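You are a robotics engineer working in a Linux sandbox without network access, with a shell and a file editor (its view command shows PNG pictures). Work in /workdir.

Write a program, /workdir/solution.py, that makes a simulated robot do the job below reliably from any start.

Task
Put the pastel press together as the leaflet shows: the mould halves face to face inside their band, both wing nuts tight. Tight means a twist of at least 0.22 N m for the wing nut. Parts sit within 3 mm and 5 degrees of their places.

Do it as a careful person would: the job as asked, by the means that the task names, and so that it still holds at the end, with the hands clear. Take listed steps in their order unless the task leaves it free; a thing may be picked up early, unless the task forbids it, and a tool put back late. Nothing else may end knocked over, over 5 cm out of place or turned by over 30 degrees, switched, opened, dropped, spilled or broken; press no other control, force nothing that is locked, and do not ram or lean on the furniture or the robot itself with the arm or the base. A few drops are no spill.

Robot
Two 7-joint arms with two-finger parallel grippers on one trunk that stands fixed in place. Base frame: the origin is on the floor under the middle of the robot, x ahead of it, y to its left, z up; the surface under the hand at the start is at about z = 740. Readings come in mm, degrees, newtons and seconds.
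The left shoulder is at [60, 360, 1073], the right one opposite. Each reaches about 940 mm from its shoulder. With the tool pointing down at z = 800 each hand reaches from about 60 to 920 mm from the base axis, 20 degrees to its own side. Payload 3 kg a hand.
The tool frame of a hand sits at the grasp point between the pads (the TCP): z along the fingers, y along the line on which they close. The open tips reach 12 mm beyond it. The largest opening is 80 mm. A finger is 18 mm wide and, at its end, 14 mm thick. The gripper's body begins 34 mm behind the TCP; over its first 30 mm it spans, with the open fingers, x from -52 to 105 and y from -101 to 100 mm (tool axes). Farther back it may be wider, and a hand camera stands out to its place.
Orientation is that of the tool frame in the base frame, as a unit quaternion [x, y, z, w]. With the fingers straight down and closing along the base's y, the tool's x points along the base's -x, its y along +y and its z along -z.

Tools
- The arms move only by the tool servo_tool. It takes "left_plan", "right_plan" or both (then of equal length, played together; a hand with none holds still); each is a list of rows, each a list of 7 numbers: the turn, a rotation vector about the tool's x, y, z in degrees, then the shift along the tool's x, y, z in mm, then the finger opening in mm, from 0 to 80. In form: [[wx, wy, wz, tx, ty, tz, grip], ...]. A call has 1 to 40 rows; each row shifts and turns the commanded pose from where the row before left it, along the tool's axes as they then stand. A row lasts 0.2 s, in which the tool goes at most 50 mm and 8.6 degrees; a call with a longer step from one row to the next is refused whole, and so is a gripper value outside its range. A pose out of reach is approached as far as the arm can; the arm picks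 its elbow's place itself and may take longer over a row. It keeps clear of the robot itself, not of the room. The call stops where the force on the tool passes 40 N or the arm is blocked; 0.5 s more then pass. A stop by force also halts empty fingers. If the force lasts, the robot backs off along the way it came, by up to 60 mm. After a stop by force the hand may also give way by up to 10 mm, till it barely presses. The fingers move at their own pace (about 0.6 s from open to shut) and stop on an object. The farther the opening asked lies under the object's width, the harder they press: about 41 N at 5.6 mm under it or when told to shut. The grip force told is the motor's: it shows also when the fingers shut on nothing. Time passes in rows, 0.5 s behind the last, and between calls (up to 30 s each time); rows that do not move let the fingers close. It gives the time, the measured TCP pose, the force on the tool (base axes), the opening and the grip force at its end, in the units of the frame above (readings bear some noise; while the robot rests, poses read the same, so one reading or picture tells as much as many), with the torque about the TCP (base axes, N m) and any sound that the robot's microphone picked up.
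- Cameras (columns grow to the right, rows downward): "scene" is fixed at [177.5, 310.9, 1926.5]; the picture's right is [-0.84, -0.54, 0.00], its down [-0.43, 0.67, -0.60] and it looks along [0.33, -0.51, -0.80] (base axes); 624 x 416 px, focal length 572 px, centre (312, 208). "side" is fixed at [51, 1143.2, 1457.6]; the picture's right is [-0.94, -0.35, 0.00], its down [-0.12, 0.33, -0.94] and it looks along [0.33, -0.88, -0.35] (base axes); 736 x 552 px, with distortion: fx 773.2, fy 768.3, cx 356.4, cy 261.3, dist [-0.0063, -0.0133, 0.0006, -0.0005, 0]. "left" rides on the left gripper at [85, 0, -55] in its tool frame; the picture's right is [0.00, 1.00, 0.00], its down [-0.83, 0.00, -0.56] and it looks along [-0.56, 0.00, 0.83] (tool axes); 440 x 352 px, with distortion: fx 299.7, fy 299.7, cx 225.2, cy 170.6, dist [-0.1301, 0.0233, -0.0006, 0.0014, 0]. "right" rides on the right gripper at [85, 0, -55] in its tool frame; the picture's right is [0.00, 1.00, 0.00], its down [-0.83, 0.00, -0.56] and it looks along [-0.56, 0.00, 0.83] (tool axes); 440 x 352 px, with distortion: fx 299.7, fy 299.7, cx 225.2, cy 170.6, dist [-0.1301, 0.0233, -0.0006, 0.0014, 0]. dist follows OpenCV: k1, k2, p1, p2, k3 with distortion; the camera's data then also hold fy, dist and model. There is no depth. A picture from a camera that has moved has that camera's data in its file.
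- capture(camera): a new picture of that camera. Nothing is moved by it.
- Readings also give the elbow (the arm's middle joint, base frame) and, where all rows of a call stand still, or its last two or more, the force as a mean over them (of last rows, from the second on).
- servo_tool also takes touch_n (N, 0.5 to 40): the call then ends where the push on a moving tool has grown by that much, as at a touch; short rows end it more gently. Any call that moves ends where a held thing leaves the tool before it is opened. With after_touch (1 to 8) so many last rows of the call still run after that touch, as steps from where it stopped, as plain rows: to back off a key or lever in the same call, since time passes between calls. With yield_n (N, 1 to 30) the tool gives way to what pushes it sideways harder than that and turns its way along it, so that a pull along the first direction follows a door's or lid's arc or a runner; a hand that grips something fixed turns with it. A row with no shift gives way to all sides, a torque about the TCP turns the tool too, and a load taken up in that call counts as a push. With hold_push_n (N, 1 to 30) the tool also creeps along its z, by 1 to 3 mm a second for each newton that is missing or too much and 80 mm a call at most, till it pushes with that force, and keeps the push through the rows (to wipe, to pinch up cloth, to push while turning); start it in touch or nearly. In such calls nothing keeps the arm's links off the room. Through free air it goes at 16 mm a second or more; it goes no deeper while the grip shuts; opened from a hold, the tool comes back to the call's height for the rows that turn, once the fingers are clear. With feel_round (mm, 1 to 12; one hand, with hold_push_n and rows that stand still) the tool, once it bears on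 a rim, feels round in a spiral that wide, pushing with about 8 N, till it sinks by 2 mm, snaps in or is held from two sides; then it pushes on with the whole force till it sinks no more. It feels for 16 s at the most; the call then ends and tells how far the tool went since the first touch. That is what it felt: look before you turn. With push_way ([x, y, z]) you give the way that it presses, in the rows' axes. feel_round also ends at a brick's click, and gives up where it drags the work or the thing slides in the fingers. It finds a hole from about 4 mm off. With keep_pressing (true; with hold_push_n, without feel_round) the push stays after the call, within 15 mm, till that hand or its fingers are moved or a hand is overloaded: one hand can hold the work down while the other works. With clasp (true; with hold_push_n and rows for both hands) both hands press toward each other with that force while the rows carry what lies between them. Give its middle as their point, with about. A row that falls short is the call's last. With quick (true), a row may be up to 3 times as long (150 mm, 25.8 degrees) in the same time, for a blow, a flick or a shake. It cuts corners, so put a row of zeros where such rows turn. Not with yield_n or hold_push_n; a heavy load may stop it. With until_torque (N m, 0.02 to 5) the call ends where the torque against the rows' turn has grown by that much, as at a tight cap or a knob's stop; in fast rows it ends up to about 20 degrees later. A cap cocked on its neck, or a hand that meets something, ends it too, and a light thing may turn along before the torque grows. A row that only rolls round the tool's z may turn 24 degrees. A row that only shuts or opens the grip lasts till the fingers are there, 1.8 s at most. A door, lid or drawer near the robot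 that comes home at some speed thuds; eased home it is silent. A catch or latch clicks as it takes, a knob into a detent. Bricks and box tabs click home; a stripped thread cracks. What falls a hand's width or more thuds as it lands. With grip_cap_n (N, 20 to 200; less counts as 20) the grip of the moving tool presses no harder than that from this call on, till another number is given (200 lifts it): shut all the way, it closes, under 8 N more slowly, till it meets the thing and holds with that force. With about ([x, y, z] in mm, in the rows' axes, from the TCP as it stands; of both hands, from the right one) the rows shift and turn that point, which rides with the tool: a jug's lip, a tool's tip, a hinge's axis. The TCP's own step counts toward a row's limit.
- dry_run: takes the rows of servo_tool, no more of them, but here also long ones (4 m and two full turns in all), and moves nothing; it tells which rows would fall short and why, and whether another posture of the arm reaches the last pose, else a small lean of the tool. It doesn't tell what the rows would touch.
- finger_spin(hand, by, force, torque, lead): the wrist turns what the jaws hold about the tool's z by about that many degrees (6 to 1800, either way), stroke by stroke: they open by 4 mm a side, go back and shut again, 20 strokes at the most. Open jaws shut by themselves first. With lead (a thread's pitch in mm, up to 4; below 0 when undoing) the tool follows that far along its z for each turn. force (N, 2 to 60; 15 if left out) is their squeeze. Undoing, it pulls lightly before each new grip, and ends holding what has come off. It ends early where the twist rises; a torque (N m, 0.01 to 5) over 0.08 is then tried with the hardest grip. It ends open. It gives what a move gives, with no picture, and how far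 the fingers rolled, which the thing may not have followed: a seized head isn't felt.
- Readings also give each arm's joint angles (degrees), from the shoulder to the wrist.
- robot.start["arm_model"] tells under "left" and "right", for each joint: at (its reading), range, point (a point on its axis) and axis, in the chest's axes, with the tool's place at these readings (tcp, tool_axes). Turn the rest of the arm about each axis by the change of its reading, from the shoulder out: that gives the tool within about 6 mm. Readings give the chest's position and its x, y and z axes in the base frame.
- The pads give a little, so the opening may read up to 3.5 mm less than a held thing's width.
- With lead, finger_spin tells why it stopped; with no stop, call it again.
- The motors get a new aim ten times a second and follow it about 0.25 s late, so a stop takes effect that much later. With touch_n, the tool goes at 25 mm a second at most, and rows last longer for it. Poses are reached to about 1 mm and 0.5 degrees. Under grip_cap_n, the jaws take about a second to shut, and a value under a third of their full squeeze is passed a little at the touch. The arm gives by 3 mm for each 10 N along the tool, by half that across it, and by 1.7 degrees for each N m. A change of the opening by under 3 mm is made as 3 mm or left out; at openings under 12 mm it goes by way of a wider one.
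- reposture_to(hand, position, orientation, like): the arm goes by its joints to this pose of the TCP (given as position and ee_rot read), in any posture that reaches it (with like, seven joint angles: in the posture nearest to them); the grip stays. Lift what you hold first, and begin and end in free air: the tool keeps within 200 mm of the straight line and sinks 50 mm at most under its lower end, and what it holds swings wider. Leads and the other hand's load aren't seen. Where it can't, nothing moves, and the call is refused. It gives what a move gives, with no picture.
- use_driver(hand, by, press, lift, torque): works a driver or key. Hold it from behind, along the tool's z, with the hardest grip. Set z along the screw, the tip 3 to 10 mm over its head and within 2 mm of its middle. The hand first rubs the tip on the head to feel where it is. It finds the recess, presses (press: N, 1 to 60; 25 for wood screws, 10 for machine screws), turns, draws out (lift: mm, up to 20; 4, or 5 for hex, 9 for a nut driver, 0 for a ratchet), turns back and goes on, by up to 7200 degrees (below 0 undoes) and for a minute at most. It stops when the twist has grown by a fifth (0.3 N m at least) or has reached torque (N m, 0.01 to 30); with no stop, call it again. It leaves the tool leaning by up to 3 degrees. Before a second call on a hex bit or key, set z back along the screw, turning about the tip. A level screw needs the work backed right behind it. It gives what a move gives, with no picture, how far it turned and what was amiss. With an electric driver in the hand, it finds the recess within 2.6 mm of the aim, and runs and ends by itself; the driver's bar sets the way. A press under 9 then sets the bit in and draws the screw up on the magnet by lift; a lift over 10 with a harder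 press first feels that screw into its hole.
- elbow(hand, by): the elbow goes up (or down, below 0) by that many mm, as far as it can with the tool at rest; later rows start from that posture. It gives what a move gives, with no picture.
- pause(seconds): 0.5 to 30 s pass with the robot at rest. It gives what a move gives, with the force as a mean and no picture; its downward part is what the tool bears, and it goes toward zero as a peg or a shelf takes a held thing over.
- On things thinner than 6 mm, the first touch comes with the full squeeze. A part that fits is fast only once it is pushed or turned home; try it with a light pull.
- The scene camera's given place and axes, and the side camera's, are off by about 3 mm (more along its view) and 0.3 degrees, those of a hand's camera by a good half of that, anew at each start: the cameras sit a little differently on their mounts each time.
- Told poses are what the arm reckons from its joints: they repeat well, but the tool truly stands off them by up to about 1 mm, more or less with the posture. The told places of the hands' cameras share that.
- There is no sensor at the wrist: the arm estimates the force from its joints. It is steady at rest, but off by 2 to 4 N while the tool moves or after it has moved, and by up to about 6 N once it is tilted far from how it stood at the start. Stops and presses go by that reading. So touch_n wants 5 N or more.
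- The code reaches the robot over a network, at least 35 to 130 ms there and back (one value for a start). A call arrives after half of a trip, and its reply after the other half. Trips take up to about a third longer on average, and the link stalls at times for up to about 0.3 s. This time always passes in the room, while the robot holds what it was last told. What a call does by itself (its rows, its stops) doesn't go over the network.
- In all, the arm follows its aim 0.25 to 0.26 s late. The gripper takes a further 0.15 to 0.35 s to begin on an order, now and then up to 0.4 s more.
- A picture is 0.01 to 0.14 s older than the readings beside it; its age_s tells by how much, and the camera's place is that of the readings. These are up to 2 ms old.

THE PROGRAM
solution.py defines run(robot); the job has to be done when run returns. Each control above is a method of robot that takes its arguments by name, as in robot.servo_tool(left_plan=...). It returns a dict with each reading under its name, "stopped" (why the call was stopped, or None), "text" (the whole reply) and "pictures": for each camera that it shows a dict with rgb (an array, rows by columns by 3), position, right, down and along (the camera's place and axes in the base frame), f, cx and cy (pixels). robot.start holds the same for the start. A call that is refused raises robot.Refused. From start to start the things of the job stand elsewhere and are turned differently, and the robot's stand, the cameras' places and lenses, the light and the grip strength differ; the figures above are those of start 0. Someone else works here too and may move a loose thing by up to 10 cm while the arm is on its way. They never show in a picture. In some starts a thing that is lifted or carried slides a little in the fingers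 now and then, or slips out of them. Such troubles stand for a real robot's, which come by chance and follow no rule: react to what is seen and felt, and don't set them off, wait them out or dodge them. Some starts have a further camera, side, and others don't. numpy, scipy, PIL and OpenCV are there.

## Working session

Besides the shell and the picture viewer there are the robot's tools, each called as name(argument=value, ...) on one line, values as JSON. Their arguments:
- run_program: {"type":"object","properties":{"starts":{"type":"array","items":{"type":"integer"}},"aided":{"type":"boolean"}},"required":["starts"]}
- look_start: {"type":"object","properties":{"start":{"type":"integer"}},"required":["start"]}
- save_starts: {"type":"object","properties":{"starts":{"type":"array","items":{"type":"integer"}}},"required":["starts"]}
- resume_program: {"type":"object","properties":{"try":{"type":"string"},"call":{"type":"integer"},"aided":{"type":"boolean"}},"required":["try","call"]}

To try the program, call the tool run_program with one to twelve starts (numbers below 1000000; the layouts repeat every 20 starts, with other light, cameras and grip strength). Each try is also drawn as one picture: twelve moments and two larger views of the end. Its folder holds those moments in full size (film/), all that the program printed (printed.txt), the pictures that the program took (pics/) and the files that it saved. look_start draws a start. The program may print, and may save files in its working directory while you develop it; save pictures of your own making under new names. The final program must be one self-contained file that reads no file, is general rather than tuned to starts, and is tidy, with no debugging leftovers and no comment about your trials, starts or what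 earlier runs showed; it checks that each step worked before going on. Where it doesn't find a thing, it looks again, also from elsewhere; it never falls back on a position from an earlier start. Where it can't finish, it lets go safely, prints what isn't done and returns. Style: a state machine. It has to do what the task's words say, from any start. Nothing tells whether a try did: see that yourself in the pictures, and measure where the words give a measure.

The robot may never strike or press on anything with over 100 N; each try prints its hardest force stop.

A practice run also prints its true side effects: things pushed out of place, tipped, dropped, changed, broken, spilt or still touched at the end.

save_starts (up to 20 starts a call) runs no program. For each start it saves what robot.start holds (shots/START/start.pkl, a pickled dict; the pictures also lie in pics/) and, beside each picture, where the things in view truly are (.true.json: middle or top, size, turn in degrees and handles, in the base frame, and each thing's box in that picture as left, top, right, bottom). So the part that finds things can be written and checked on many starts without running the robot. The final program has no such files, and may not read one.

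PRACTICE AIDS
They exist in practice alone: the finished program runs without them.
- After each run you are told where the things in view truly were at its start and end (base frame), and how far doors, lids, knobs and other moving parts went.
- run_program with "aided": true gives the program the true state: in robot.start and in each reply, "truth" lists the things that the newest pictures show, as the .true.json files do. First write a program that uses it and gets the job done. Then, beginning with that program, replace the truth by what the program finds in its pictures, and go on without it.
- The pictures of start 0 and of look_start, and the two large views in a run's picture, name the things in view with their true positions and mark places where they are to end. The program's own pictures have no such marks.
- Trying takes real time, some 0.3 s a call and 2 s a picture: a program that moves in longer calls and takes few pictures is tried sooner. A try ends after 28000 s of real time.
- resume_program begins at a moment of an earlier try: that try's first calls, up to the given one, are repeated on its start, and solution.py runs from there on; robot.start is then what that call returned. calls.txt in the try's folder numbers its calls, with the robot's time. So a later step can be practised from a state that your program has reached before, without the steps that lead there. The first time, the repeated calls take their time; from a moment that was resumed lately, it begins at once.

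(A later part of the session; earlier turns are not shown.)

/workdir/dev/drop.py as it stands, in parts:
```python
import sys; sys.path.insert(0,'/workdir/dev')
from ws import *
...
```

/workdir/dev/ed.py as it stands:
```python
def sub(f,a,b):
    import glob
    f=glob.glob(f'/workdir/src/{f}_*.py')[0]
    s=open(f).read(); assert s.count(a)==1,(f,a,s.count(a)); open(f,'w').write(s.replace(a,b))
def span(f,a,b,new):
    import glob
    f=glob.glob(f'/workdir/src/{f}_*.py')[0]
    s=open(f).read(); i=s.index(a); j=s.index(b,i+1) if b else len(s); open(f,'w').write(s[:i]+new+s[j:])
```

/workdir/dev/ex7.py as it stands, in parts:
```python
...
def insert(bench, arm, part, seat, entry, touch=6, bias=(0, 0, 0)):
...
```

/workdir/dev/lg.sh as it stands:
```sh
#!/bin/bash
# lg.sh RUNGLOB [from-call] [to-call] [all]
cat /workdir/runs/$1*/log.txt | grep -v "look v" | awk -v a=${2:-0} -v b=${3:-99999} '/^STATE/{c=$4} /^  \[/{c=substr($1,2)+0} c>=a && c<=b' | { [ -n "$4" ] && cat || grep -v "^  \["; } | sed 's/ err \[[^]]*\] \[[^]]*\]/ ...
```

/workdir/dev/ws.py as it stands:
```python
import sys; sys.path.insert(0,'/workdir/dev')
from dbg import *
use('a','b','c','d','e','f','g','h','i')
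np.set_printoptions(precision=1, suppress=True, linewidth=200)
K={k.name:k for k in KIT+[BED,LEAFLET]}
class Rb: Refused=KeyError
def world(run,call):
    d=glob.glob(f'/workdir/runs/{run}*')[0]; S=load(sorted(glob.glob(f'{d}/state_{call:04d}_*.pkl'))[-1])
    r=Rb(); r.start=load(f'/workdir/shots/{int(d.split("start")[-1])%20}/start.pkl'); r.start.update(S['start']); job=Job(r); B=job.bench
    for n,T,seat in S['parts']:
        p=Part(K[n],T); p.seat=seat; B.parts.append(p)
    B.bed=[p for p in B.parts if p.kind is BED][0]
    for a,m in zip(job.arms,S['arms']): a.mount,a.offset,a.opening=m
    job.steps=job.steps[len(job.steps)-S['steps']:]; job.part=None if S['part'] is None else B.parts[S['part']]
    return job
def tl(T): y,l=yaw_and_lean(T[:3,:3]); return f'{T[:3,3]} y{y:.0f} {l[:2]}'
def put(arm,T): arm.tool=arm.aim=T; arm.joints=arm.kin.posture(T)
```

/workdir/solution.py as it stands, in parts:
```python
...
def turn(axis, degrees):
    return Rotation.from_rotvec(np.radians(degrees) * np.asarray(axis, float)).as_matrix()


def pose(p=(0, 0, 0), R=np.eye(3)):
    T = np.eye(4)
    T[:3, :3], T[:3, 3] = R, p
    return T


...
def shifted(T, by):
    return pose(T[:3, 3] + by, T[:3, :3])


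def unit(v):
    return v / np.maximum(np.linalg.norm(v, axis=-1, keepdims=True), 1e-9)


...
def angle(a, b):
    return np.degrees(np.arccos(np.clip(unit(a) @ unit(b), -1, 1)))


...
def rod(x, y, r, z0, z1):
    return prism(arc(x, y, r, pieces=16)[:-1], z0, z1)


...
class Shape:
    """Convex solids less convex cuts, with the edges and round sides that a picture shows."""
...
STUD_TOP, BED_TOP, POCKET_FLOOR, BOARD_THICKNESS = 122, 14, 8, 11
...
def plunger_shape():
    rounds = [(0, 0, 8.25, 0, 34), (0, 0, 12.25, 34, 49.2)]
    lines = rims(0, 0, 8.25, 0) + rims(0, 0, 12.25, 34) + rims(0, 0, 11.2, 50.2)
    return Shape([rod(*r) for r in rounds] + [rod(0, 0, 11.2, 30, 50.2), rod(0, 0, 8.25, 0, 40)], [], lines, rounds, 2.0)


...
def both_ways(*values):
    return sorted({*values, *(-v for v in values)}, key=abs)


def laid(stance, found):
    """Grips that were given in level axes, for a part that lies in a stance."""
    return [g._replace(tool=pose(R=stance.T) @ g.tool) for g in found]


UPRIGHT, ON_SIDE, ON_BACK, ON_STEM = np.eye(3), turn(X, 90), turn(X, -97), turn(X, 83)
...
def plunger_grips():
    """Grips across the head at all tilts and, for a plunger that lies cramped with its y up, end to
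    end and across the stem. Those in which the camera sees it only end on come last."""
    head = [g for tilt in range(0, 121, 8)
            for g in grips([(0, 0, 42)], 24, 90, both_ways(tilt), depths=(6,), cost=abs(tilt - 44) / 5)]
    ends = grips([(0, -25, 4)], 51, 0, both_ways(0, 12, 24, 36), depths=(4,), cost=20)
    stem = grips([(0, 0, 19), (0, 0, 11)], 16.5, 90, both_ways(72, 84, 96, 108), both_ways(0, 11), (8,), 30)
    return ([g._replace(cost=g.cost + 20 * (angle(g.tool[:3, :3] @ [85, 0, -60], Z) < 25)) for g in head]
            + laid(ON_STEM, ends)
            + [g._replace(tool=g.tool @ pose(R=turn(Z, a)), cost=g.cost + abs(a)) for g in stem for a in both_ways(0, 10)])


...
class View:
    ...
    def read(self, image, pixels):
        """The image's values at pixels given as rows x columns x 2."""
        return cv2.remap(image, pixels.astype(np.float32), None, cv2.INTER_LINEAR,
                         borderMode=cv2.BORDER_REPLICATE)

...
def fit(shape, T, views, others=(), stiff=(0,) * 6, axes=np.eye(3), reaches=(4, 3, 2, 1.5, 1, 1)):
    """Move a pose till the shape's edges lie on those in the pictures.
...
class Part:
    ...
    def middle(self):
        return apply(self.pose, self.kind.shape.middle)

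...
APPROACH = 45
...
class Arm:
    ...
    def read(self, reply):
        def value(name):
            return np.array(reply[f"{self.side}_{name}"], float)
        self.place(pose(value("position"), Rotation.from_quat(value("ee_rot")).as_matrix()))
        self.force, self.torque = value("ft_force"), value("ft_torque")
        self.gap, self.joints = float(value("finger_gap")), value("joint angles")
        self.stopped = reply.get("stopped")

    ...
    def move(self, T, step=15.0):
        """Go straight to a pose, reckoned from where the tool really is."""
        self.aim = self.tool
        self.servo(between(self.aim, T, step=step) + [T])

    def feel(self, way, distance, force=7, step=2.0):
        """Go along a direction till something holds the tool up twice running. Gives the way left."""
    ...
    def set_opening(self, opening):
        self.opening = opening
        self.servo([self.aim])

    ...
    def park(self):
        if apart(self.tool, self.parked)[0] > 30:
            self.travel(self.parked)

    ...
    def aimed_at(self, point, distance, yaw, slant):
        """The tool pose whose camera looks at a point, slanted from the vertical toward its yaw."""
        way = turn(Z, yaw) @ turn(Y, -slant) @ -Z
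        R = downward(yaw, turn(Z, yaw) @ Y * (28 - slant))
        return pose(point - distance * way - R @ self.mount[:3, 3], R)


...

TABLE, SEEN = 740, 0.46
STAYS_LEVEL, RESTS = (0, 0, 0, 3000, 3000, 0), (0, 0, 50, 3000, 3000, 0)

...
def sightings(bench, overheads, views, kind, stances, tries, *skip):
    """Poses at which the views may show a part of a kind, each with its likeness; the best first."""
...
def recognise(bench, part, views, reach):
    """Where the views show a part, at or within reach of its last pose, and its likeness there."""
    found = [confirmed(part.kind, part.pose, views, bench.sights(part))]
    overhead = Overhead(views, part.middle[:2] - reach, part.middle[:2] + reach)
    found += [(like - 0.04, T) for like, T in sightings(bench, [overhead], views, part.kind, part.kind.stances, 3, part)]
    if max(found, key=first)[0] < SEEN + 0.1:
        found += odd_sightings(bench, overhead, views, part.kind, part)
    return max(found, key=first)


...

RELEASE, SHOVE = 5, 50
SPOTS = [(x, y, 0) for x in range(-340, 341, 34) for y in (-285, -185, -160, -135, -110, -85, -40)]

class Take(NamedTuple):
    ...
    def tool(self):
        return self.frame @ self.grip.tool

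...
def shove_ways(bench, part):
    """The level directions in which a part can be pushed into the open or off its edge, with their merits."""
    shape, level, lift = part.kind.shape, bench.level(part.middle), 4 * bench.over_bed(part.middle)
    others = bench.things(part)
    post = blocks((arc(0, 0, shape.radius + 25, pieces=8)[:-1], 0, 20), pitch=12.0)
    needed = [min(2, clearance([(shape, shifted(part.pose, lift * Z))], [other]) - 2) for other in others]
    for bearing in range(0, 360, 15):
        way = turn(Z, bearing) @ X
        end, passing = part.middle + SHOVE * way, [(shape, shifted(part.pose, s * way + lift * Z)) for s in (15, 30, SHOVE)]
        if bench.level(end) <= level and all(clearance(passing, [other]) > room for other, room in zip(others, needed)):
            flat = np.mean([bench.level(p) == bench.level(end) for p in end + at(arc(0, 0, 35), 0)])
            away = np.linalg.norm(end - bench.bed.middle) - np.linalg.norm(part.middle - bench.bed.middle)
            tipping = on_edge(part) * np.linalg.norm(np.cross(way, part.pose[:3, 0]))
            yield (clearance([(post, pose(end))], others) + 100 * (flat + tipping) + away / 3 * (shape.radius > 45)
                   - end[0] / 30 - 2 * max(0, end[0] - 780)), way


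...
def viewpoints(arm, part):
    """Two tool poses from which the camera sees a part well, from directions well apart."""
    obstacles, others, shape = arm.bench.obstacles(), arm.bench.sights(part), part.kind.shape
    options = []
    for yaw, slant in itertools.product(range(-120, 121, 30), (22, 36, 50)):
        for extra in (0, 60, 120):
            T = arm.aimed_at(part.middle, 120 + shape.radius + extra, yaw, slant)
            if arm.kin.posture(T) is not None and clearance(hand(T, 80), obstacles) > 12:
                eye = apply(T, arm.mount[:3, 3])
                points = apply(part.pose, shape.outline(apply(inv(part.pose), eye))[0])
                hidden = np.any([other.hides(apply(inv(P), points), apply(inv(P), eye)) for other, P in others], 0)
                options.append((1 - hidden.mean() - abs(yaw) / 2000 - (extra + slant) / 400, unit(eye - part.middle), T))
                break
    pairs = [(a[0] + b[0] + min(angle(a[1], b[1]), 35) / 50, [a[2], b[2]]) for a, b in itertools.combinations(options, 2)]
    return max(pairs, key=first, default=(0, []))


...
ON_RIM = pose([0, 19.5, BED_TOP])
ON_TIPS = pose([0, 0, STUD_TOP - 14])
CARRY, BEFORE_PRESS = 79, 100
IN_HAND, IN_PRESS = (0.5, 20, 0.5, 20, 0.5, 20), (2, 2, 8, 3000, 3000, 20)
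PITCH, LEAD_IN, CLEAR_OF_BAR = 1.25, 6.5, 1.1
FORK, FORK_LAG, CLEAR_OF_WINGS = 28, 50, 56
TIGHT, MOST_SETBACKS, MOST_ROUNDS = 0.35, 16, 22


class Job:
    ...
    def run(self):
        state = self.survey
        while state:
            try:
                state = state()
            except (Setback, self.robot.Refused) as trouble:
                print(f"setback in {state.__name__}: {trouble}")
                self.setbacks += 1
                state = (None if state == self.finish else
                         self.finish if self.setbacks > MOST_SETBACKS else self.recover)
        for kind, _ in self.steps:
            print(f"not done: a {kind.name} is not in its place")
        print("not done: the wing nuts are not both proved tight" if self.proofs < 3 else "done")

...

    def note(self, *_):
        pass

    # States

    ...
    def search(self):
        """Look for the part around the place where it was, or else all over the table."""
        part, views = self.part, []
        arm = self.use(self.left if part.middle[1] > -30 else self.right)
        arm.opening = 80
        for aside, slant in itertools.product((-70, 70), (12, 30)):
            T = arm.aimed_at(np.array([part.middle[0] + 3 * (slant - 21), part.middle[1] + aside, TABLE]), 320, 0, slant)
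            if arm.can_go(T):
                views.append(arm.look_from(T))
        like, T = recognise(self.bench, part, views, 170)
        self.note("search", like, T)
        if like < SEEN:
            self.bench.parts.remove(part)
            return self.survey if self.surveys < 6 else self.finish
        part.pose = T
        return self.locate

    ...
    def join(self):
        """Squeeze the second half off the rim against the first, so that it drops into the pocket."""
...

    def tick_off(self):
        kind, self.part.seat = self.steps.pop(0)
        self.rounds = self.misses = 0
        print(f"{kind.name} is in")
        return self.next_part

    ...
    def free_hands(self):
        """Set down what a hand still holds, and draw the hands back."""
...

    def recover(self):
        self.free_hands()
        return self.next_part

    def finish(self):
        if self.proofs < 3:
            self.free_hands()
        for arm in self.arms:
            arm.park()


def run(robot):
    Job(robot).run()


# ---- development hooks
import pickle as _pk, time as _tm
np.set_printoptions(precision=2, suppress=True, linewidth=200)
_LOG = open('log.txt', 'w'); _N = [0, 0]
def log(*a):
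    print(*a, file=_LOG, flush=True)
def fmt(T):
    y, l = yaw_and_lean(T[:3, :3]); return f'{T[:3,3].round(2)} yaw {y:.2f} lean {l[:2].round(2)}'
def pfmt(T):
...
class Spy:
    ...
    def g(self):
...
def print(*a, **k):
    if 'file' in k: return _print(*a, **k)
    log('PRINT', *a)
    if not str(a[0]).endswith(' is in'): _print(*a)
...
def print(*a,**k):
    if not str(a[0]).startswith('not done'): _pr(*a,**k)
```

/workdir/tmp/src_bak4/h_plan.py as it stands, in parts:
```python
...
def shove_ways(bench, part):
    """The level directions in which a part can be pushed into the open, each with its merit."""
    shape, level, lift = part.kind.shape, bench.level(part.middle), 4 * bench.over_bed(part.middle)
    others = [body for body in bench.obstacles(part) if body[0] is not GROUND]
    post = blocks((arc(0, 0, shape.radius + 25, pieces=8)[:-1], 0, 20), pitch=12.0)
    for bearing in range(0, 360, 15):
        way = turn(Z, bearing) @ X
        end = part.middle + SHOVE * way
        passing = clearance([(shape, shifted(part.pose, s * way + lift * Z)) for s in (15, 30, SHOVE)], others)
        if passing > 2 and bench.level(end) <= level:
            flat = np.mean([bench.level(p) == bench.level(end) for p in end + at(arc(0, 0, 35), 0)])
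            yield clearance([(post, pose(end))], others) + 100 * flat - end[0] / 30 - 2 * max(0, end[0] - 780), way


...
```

```bash
cd /workdir; dev/lg.sh 042 | grep -E "^(locate|search|> unjam|SETB|PRINT)" | cut -c1-90; cat src/b_geom.py; sed -n '1,/^def fit/p' src/d_view.py
```

```text
locate 19 v2 [-10.5 -36.7 20.4] tilt 0.0
search 71 v6 [0.2 1.0 110.0] tilt 13.5
locate 80 v8 [0.0 0.2 110.3] tilt 12.7
> unjam call 21 guide
locate 72 v10 [-1.1 0.8 94.6] tilt 0.0
PRINT guide is in

# ---------------------------------------------------------------------------------- poses

X, Y, Z = np.eye(3)
DOWN = np.diag([-1.0, 1.0, -1.0])


def turn(axis, degrees):
    return Rotation.from_rotvec(np.radians(degrees) * np.asarray(axis, float)).as_matrix()


def pose(p=(0, 0, 0), R=np.eye(3)):
    T = np.eye(4)
    T[:3, :3], T[:3, 3] = R, p
    return T


def inv(T):
    return pose(-T[:3, :3].T @ T[:3, 3], T[:3, :3].T)


def apply(T, points):
    return np.asarray(points, float) @ T[:3, :3].T + T[:3, 3]


def shifted(T, by):
    return pose(T[:3, 3] + by, T[:3, :3])


def unit(v):
    return v / np.maximum(np.linalg.norm(v, axis=-1, keepdims=True), 1e-9)


def rotvec(R):
    return Rotation.from_matrix(R).as_rotvec(degrees=True)


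def angle(a, b):
    return np.degrees(np.arccos(np.clip(unit(a) @ unit(b), -1, 1)))


def heading(v):
    return np.degrees(np.arctan2(v[1], v[0]))


def wrap(degrees, period=360):
    return (degrees + period / 2) % period - period / 2


def swing(a, b):
    """The least rotation that takes direction a to direction b."""
    return turn(unit(np.cross(a, b)), angle(a, b))


def downward(yaw, lean=(0, 0, 0)):
    """Tool axes: fingers down, turned about the vertical, then leaned by a rotation vector."""
    return turn(lean, 1) @ turn(Z, yaw) @ DOWN


def apart(A, B):
    """Distance and angle between two poses."""
    return np.linalg.norm(A[:3, 3] - B[:3, 3]), np.linalg.norm(rotvec(A[:3, :3].T @ B[:3, :3]))


# ---------------------------------------------------------------------------------- shapes

def prism(outline, lo, hi, axis=2):
    """Planes (normal, offset) of a convex outline drawn out along an axis."""
    across = [k for k in range(3) if k != axis]
    outline = np.array(outline, float)
    side = unit(np.roll(outline, -1, 0) - outline)[:, ::-1] * [1, -1]
    side *= np.sign(np.sum(side * (outline - outline.mean(0)), 1))[:, None]
    planes = np.zeros((len(outline) + 2, 4))
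    planes[:-2, across], planes[:-2, 3] = side, np.sum(side * outline, 1)
    planes[-2:, axis], planes[-2:, 3] = (-1, 1), (-lo, hi)
    return planes


def oblong(x0, x1, y0, y1):
    return [(x0, y0), (x1, y0), (x1, y1), (x0, y1)]


def arc(x, y, r, start=0, end=360, pieces=24):
    a = np.radians(np.linspace(start, end, pieces + 1))
    return np.stack([x + r * np.cos(a), y + r * np.sin(a)], 1)


def box(x0, x1, y0, y1, z0, z1):
    return prism(oblong(x0, x1, y0, y1), z0, z1)


def rod(x, y, r, z0, z1):
    return prism(arc(x, y, r, pieces=16)[:-1], z0, z1)


def at(outline, level, axis=2, closed=True):
    """A flat outline as a line in space."""
    line = np.insert(np.array(outline, float), axis, level, axis=1)
    return np.vstack([line, line[:1]]) if closed else line


def cage(outline, lo, hi, axis=2):
    """All edges of a prism."""
    a, b = at(outline, lo, axis), at(outline, hi, axis)
    return [a, b] + [np.array(pair) for pair in zip(a[:-1], b[:-1])]


def rims(x, y, r, *levels):
    return [at(arc(x, y, r), z, closed=False) for z in levels]


def sample(lines, pitch):
    """Evenly spread points on the lines, and the lines' directions there."""
    points, tangents = [np.zeros((0, 3))], [np.zeros((0, 3))]
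    for line in lines:
        line = np.array(line, float)
        step = np.diff(line, axis=0)
        ends = np.concatenate([[0], np.cumsum(np.linalg.norm(step, axis=1))])
        n = max(1, round(ends[-1] / pitch))
        s = (np.arange(n) + 0.5) * ends[-1] / n
        k = np.searchsorted(ends, s) - 1
        points.append(line[k] + unit(step[k]) * (s - ends[k])[:, None])
        tangents.append(unit(step[k]))
    return np.vstack(points), np.vstack(tangents)


def stacked(blocks):
    most = max(len(b) for b in blocks)
    return np.array([np.resize(b, (most, 4)) for b in blocks])


class Shape:
    """Convex solids less convex cuts, with the edges and round sides that a picture shows."""

    def __init__(self, solids, cuts=(), lines=(), rounds=(), pitch=3.0):
        self.solids = stacked(solids)
        self.cuts = stacked(cuts) if len(cuts) else None
        self.points, self.tangents = sample(lines, pitch)
        rings = [(x, y, z, r) for x, y, r, z0, z1 in rounds
                 for z in np.arange(z0 + pitch / 2, z1, pitch)]
        self.rings = np.array(rings, float).reshape(-1, 4)
        walls = [self.rings[:, :3] + self.rings[:, 3:] * v for v in (X, Y, -X, -Y)]
        self.cloud = np.vstack([self.points] + walls)
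        self.middle = (self.cloud.min(0) + self.cloud.max(0)) / 2 if len(self.cloud) else np.zeros(3)
        self.radius = np.linalg.norm(self.cloud - self.middle, axis=1).max(initial=0)

    def distance(self, points):
        """A lower bound of the points' distance from the shape, below zero inside it."""
        def nearest(blocks):
            return (np.tensordot(points, blocks[..., :3], (1, 2)) - blocks[..., 3]).max(2).min(1)
        d = nearest(self.solids)
        return d if self.cuts is None else np.maximum(d, -nearest(self.cuts))

    def encloses(self, points):
        """The share of the points that lie in the shape's bounding box."""
        return np.all((points > self.cloud.min(0) * [1, 1, 0] - 2) & (points < self.cloud.max(0) + 2), 1).mean()

    def hides(self, points, eye):
        """Which of the points the shape hides from the eye."""
        way = eye - points
        length = np.linalg.norm(way, axis=1)
        way = way / length[:, None]

        def span(blocks, grow):
            room = blocks[..., 3] + grow - np.tensordot(points, blocks[..., :3], (1, 2))
            rate = np.tensordot(way, blocks[..., :3], (1, 2))
            t = room / np.where(np.abs(rate) < 1e-9, 1e-9, rate)
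            return (np.where(rate <= -1e-9, t, 0).max(2).clip(0),
                    np.where(rate > -1e-9, t, length[:, None, None]).min(2))
        enter, leave = span(self.solids, -0.15)
        hit = leave > enter
        if self.cuts is not None:
            a, b = span(self.cuts, 0.25)
            hit &= ~((a[:, None] <= enter[..., None]) & (b[:, None] >= leave[..., None])).any(2)
        return hit.any(1)

    def outline(self, eye):
        """The edge points that an eye sees, and the edges' directions, in the shape's own axes."""
        centre, r = self.rings[:, :3], self.rings[:, 3:]
        toward = (eye - centre) * [1, 1, 0]
        cos = r / np.maximum(np.linalg.norm(toward, axis=1, keepdims=True), 1e-6)
        outside = cos[:, 0] < 0.7
        toward, sin = unit(toward), np.sqrt(1 - np.minimum(cos, 1) ** 2)
        sides = [(centre + r * (cos * toward + s * sin * np.cross(Z, toward)))[outside] for s in (1, -1)]
        points = np.vstack([self.points] + sides)
        tangents = np.vstack([self.tangents, np.tile(Z, (2 * outside.sum(), 1))])
        seen = ~self.hides(points, eye)
        return points[seen], tangents[seen]


# ---------------------------------------------------------------------------------- seeing

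MOUNT = pose([85, 0, -55], turn(Y, -34.24) @ turn(Z, 90))
FAINT_EDGE = 0.018
TWELVE = arc(0, 0, 1, 0, 165, 11)


def told_frame(picture):
    axes = np.array([picture[k] for k in ("right", "down", "along")], float).T
    return pose(picture["position"], Rotation.from_matrix(axes).as_matrix())


class View:
    """A hand camera's picture; frame is the camera's pose (right, down, along)."""

    def __init__(self, picture, tool, mount, fingers):
        self.tool, self.frame, self.blockers = tool, tool @ mount, [(fingers, tool)]
        self.focal = np.array([picture["f"], picture.get("fy", picture["f"])])
        self.centre = np.array([picture["cx"], picture["cy"]])
        self.dist = np.array(picture.get("dist", np.zeros(5)), float)
        self.rgb = cv2.GaussianBlur(picture["rgb"].astype(np.float32), (0, 0), 0.6)
        self.size = np.array(self.rgb.shape[1::-1])
        grey = self.rgb.mean(2)
        smooth = cv2.GaussianBlur(self.rgb, (0, 0), 0.8)
        mixed = np.dstack([grey, 1.6 * (smooth[..., 0] - smooth[..., 2]),
                           1.6 * (smooth[..., 0] - smooth[..., 1])])
        level = cv2.GaussianBlur(grey, (0, 0), 6)[..., None] + 25
        self.gx, self.gy = (cv2.Scharr(mixed, -1, *d) / (32 * level) for d in ((1, 0), (0, 1)))

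    @property
    def eye(self):
        return self.frame[:3, 3]

    def project(self, points):
        c = (points - self.eye) @ self.frame[:3, :3]
        depth = np.maximum(c[..., 2], 1.0)
        x, y = (c[..., 0] / depth).clip(-1.6, 1.6), (c[..., 1] / depth).clip(-1.6, 1.6)
        k1, k2, p1, p2 = self.dist[:4]
        r2 = x * x + y * y
        k = 1 + r2 * (k1 + k2 * r2)
        return np.stack([x * k + 2 * p1 * x * y + p2 * (r2 + 2 * x * x),
                         y * k + 2 * p2 * x * y + p1 * (r2 + 2 * y * y)], -1) * self.focal + self.centre

    def inside(self, pixels, border=3):
        return ((pixels >= border) & (pixels < self.size - 1 - border)).all(-1)

    def read(self, image, pixels):
        """The image's values at pixels given as rows x columns x 2."""
        return cv2.remap(image, pixels.astype(np.float32), None, cv2.INTER_LINEAR,
                         borderMode=cv2.BORDER_REPLICATE)

    def edges(self, shape, T, others=()):
        """The shape's edge points that should show in this picture, and their directions."""
        points, tangents = shape.outline(apply(inv(T), self.eye))
        world = apply(T, points)
        seen = self.inside(self.project(world))
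        for other, place in [*others, *self.blockers]:
            if seen.any():
                back = inv(place)
                seen[seen] = ~other.hides(apply(back, world[seen]), apply(back, self.eye))
        return points[seen], tangents[seen]

    def normals(self, world, tangents):
        """Where edge points fall in the picture, and the directions across their edges."""
        pixels = self.project(world)
        along = unit(self.project(world + 0.3 * tangents) - pixels)
        return pixels, along[..., ::-1] * [1, -1]

    def strength(self, pixels, normal, offsets):
        """How sharp an edge runs the expected way, at offsets across each expected edge."""
        spots = pixels[:, None] + offsets[None, :, None] * normal[:, None]
        nx, ny = normal[:, 0, None, None], normal[:, 1, None, None]
        side = normal[:, None, ::-1] * [1, -1]
        gx, gy = (sum(self.read(g, spots + s * side) for s in (-1, 0, 1)) / 3 for g in (self.gx, self.gy))
        across = np.sum((gx * nx + gy * ny) ** 2, 2)
        return np.sqrt(across) * (across / (np.sum(gx * gx + gy * gy, 2) + 1e-9)) ** 2

    @cached_property
    def tensor(self):
        return [cv2.GaussianBlur(np.sum(a * b, 2), (0, 0), 1.0)
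                for a, b in ((self.gx, self.gx), (self.gx, self.gy), (self.gy, self.gy))]

    def edge_map(self, c, s):
        """How surely an edge runs near each pixel, across the direction (c, s)."""
        xx, xy, yy = self.tensor
        across = (c * c * xx + 2 * c * s * xy + s * s * yy).astype(np.float32)
        sharp = across * (across / (xx + yy + 1e-9)) ** 6
        return cv2.GaussianBlur(sharp / (sharp + FAINT_EDGE ** 2), (0, 0), 0.8)

    @cached_property
    def evidence(self):
        """Edge maps for twelve directions in the picture."""
        return np.array([self.edge_map(c, s) for c, s in TWELVE])

    @cached_property
    def level_evidence(self):
        """Edge maps for level edges of twelve headings, and a last map that is 0 on the fingers."""
        x, y = np.meshgrid(*((np.arange(n) - c) / f for n, c, f in zip(self.size, self.centre, self.focal)))
        free = np.ones(x.shape, np.float32)
        for shape, T in self.blockers:
            for side in (1, -1):
                finger = apply(T, shape.cloud[shape.cloud[:, 1] * side > 0])
                cv2.fillConvexPoly(free, cv2.convexHull(self.project(finger).astype(np.int32)), 0)
        free = cv2.erode(free, np.ones((7, 7)))
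        maps = []
        for dx, dy, dz in TWELVE @ self.frame[:2, :3]:
            normal = unit(np.dstack([dy - y * dz, x * dz - dx]))
            maps.append(cv2.dilate(self.edge_map(normal[..., 0], normal[..., 1]), np.ones((3, 3))) * free)
        return maps + [free]

    def score(self, pixels, normal):
        """The mean evidence for sets of edge points (sets x points x 2) with common directions."""
        way = np.rint(np.arctan2(normal[:, 1], normal[:, 0]) * 12 / np.pi).astype(int) % 12
        u, v = np.moveaxis(np.rint(pixels).astype(int).clip(0, self.size - 1), -1, 0)
        return self.evidence[way, v, u].mean(-1)


def match_edges(view, pixels, normal, reach):
    """For each expected edge point: the offset in pixels to the edge seen, and its weight."""
    offsets = np.arange(-np.ceil(2 * reach + 1), np.ceil(2 * reach + 1) + 0.1, 0.5)
    s = view.strength(pixels, normal, offsets)
    left, mid, right = s[:, :-2], s[:, 1:-1], s[:, 2:]
    peak = (mid > left) & (mid >= right)
    where = offsets[1:-1] + 0.25 * (right - left) / np.maximum(2 * mid - left - right, 1e-9) * peak
    sure = mid ** 2 / (mid ** 2 + FAINT_EDGE ** 2)
    merit = peak * sure * mid ** 0.3 * np.exp(-0.5 * (where / reach) ** 2)
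    rows, best = np.arange(len(s)), merit.argmax(1)
    offset = where[rows, best]
    return offset, (peak * sure)[rows, best] / (1 + (offset / reach) ** 2) ** 2


def fit(shape, T, views, others=(), stiff=(0,) * 6, axes=np.eye(3), reaches=(4, 3, 2, 1.5, 1, 1)):
```

```bash
cd /workdir && for d in runs/03[4-9]* runs/04*; do echo "$d $(stat -c %y $d/solution.py 2>/dev/null | cut -c12-19) $(stat -c %y $d/film.png | cut -c12-19) $(ls $d/v*.pkl 2>/dev/null | head -1 | xargs -r stat -c %y | cut -c12-19)"; done; uptime
```

```text
runs/034_start44 02:01:43 00:00:00 02:01:50
runs/034_start45 02:01:44 00:00:00 02:01:49
runs/034_start55 02:01:42 00:00:00 02:01:50
runs/034_start59 02:01:44 00:00:00 02:01:50
runs/035_start44 03:10:01 00:00:00 
runs/036_start44 03:15:17 00:00:00 
runs/037_start44 03:16:22 00:00:00 
runs/038_start44 03:20:29 00:00:00 03:25:15
runs/039_start44 03:43:14 00:00:00 03:48:23
runs/040_start55 05:25:51 00:00:00 
runs/041_start55 07:52:32 00:00:00 
runs/042_start44 08:08:45 00:00:00 08:19:17
 08:22:28 up 1 day, 43 min,  0 users,  load average: 0.05, 0.05, 0.01
```

```bash
cd /workdir && cat > tmp/e.py <<'E'
import sys; sys.path.insert(0,'/workdir/dev')
from ed import *
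sub('i','''            except (Setback, self.robot.Refused) as trouble:
                print(f"setback in {state.__name__}: {trouble}")
                self.setbacks += 1
                state = (None if state == self.finish else
                         self.finish if self.setbacks > MOST_SETBACKS else self.recover)
''','''            except (Setback, ValueError, self.robot.Refused) as trouble:
                print(f"setback in {state.__name__}: {trouble}")
                self.setbacks += 1
                way_out = self.finish if self.setbacks > MOST_SETBACKS else self.recover
                state = {self.finish: self.let_go, self.let_go: None}.get(state, way_out)
''')
span('i','    def recover(self)','def run(robot)','''    def recover(self):
        """After a setback: empty the hands, and take up the leaflet's step afresh."""
        self.free_hands()
        return self.next_part

    def finish(self):
        """Leave the bench with empty hands."""
        if self.proofs < 3:
            self.free_hands()
        for arm in self.arms:
            arm.park()

    def let_go(self):
        """The last resort: lower what is held till it rests on something, and rise clear of it."""
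        for arm in self.arms:
            if arm.held:
                arm.feel(-Z, arm.tool[2, 3] - TABLE - 12, 7, 5)
                arm.held = {}
                arm.set_opening(min(80, arm.gap + 10))
            arm.move(shifted(arm.tool, APPROACH * Z), 10)


''')
sub('i','''    def tick_off(self):
''','''    def tick_off(self):
        """Count the part as built in."""
''')
sub('i','''            T = arm.aimed_at(np.array([part.middle[0] + 3 * (slant - 21), part.middle[1] + aside, TABLE]), 320, 0, slant)
''','''            x, y = part.middle[:2] + [3 * (slant - 21), aside]
            T = arm.aimed_at(np.array([x, y, TABLE]), 320, 0, slant)
''')
sub('i','''ON_TIPS = pose([0, 0, STUD_TOP - 14])
CARRY, BEFORE_PRESS = 79, 100
IN_HAND, IN_PRESS = (0.5, 20, 0.5, 20, 0.5, 20), (2, 2, 8, 3000, 3000, 20)
PITCH, LEAD_IN, CLEAR_OF_BAR = 1.25, 6.5, 1.1
FORK, FORK_LAG, CLEAR_OF_WINGS = 28, 50, 56
TIGHT, MOST_SETBACKS, MOST_ROUNDS = 0.35, 16, 22
''','''# A plate that catches on the tip of one stud wedges about here.
ON_TIPS = pose([0, 0, STUD_TOP - 14])
# Parts come to the press at least this high over the board, from this far in front of it.
CARRY, BEFORE_PRESS = 79, 100
# How firmly a fit holds to its guess, for a part in the fingers and for one in the press.
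IN_HAND, IN_PRESS = (0.5, 20, 0.5, 20, 0.5, 20), (2, 2, 8, 3000, 3000, 20)
# The thread's pitch, how far a nut drops onto a stud, and its height over the bar before tightening.
PITCH, LEAD_IN, CLEAR_OF_BAR = 1.25, 6.5, 1.1
# The opening that drives a nut's wings, their angle to the hand as it does, and the opening that passes them.
FORK, FORK_LAG, CLEAR_OF_WINGS = 28, 50, 56
# The twist in N m that a nut has to withstand: the task's 0.22 and a margin for the reading.
TIGHT = 0.35
MOST_SETBACKS, MOST_ROUNDS = 16, 22
''')
sub('c','''    return Shape([rod(*r) for r in rounds] + [rod(0, 0, 11.2, 30, 50.2), rod(0, 0, 8.25, 0, 40)], [], lines, rounds, 2.0)
''','''    solids = [rod(*r) for r in rounds] + [rod(0, 0, 11.2, 30, 50.2), rod(0, 0, 8.25, 0, 40)]
    return Shape(solids, [], lines, rounds, 2.0)
''')
sub('c','''    return ([g._replace(cost=g.cost + 20 * (angle(g.tool[:3, :3] @ [85, 0, -60], Z) < 25)) for g in head]
            + laid(ON_STEM, ends)
            + [g._replace(tool=g.tool @ pose(R=turn(Z, a)), cost=g.cost + abs(a)) for g in stem for a in both_ways(0, 10)])
''','''    head = [g._replace(cost=g.cost + 20 * (angle(g.tool[:3, :3] @ [85, 0, -60], Z) < 25)) for g in head]
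    stem = [g._replace(tool=g.tool @ pose(R=turn(Z, a)), cost=g.cost + abs(a)) for g in stem for a in both_ways(0, 10)]
    return head + laid(ON_STEM, ends) + stem
''')
sub('g','''    found += [(like - 0.04, T) for like, T in sightings(bench, [overhead], views, part.kind, part.kind.stances, 3, part)]
''','''    elsewhere = sightings(bench, [overhead], views, part.kind, part.kind.stances, 3, part)
    found += [(like - 0.04, T) for like, T in elsewhere]
''')
sub('h','''        end, passing = part.middle + SHOVE * way, [(shape, shifted(part.pose, s * way + lift * Z)) for s in (15, 30, SHOVE)]
''','''        end = part.middle + SHOVE * way
        passing = [(shape, shifted(part.pose, s * way + lift * Z)) for s in (15, 30, SHOVE)]
''')
sub('h','''                options.append((1 - hidden.mean() - abs(yaw) / 2000 - (extra + slant) / 400, unit(eye - part.middle), T))
                break
    pairs = [(a[0] + b[0] + min(angle(a[1], b[1]), 35) / 50, [a[2], b[2]]) for a, b in itertools.combinations(options, 2)]
''','''                merit = 1 - hidden.mean() - abs(yaw) / 2000 - (extra + slant) / 400
                options.append((merit, unit(eye - part.middle), T))
                break
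    pairs = [(a[0] + b[0] + min(angle(a[1], b[1]), 35) / 50, [a[2], b[2]])
             for a, b in itertools.combinations(options, 2)]
''')
sub('g','''TABLE, SEEN = 740, 0.46
STAYS_LEVEL''','''# The table's height, the likeness from which a part counts as seen, and two ways to hold a fit.
TABLE, SEEN = 740, 0.46
STAYS_LEVEL''')
sub('h','''RELEASE, SHOVE = 5, 50
''','''# How far the fingers open to let go, the length of a push, and spare places in the bed's axes.
RELEASE, SHOVE = 5, 50
''')
E
python3 tmp/e.py; cat > dev/final.py <<'E'
import glob,re,ast
s=''.join(open(f).read() for f in sorted(glob.glob('/workdir/src/[a-z]_*.py')))
s=s.replace('    def note(self, *_):\n        pass\n\n','')
s=re.sub(r'^ *self\.note\(.*\)\n','',s,flags=re.M)
assert 'note' not in s
ast.parse(s); open('/workdir/solution.py','w').write(s)
t=ast.parse(s); names={}
for n in ast.walk(t):
    if isinstance(n,ast.Name): names[n.id]=names.get(n.id,0)+isinstance(n.ctx,ast.Load)
    if isinstance(n,ast.Attribute): names[n.attr]=names.get(n.attr,0)+isinstance(n.ctx,ast.Load)
print('unused:',[k for k,v in names.items() if not v and k!='_'],[n.name for n in ast.walk(t) if isinstance(n,(ast.FunctionDef,ast.ClassDef)) and not names.get(n.name) and not n.name.startswith('__')])
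print(len(s.split('\n')),'lines; long:',[i+1 for i,l in enumerate(s.split('\n')) if len(l)>120])
E
python3 dev/final.py; python3 -c "import solution"; python3 dev/drop.py 028_start30 "wing nut" 0 2 "(-200,200,-200,-80)" "[0,1]"
```

```text
unused: [] []
1938 lines; long: []
s1 (-184,-198) y97 rU25>47 OK 1s
s1 (165,-127) y-67 rU20>52 OK 1s
```

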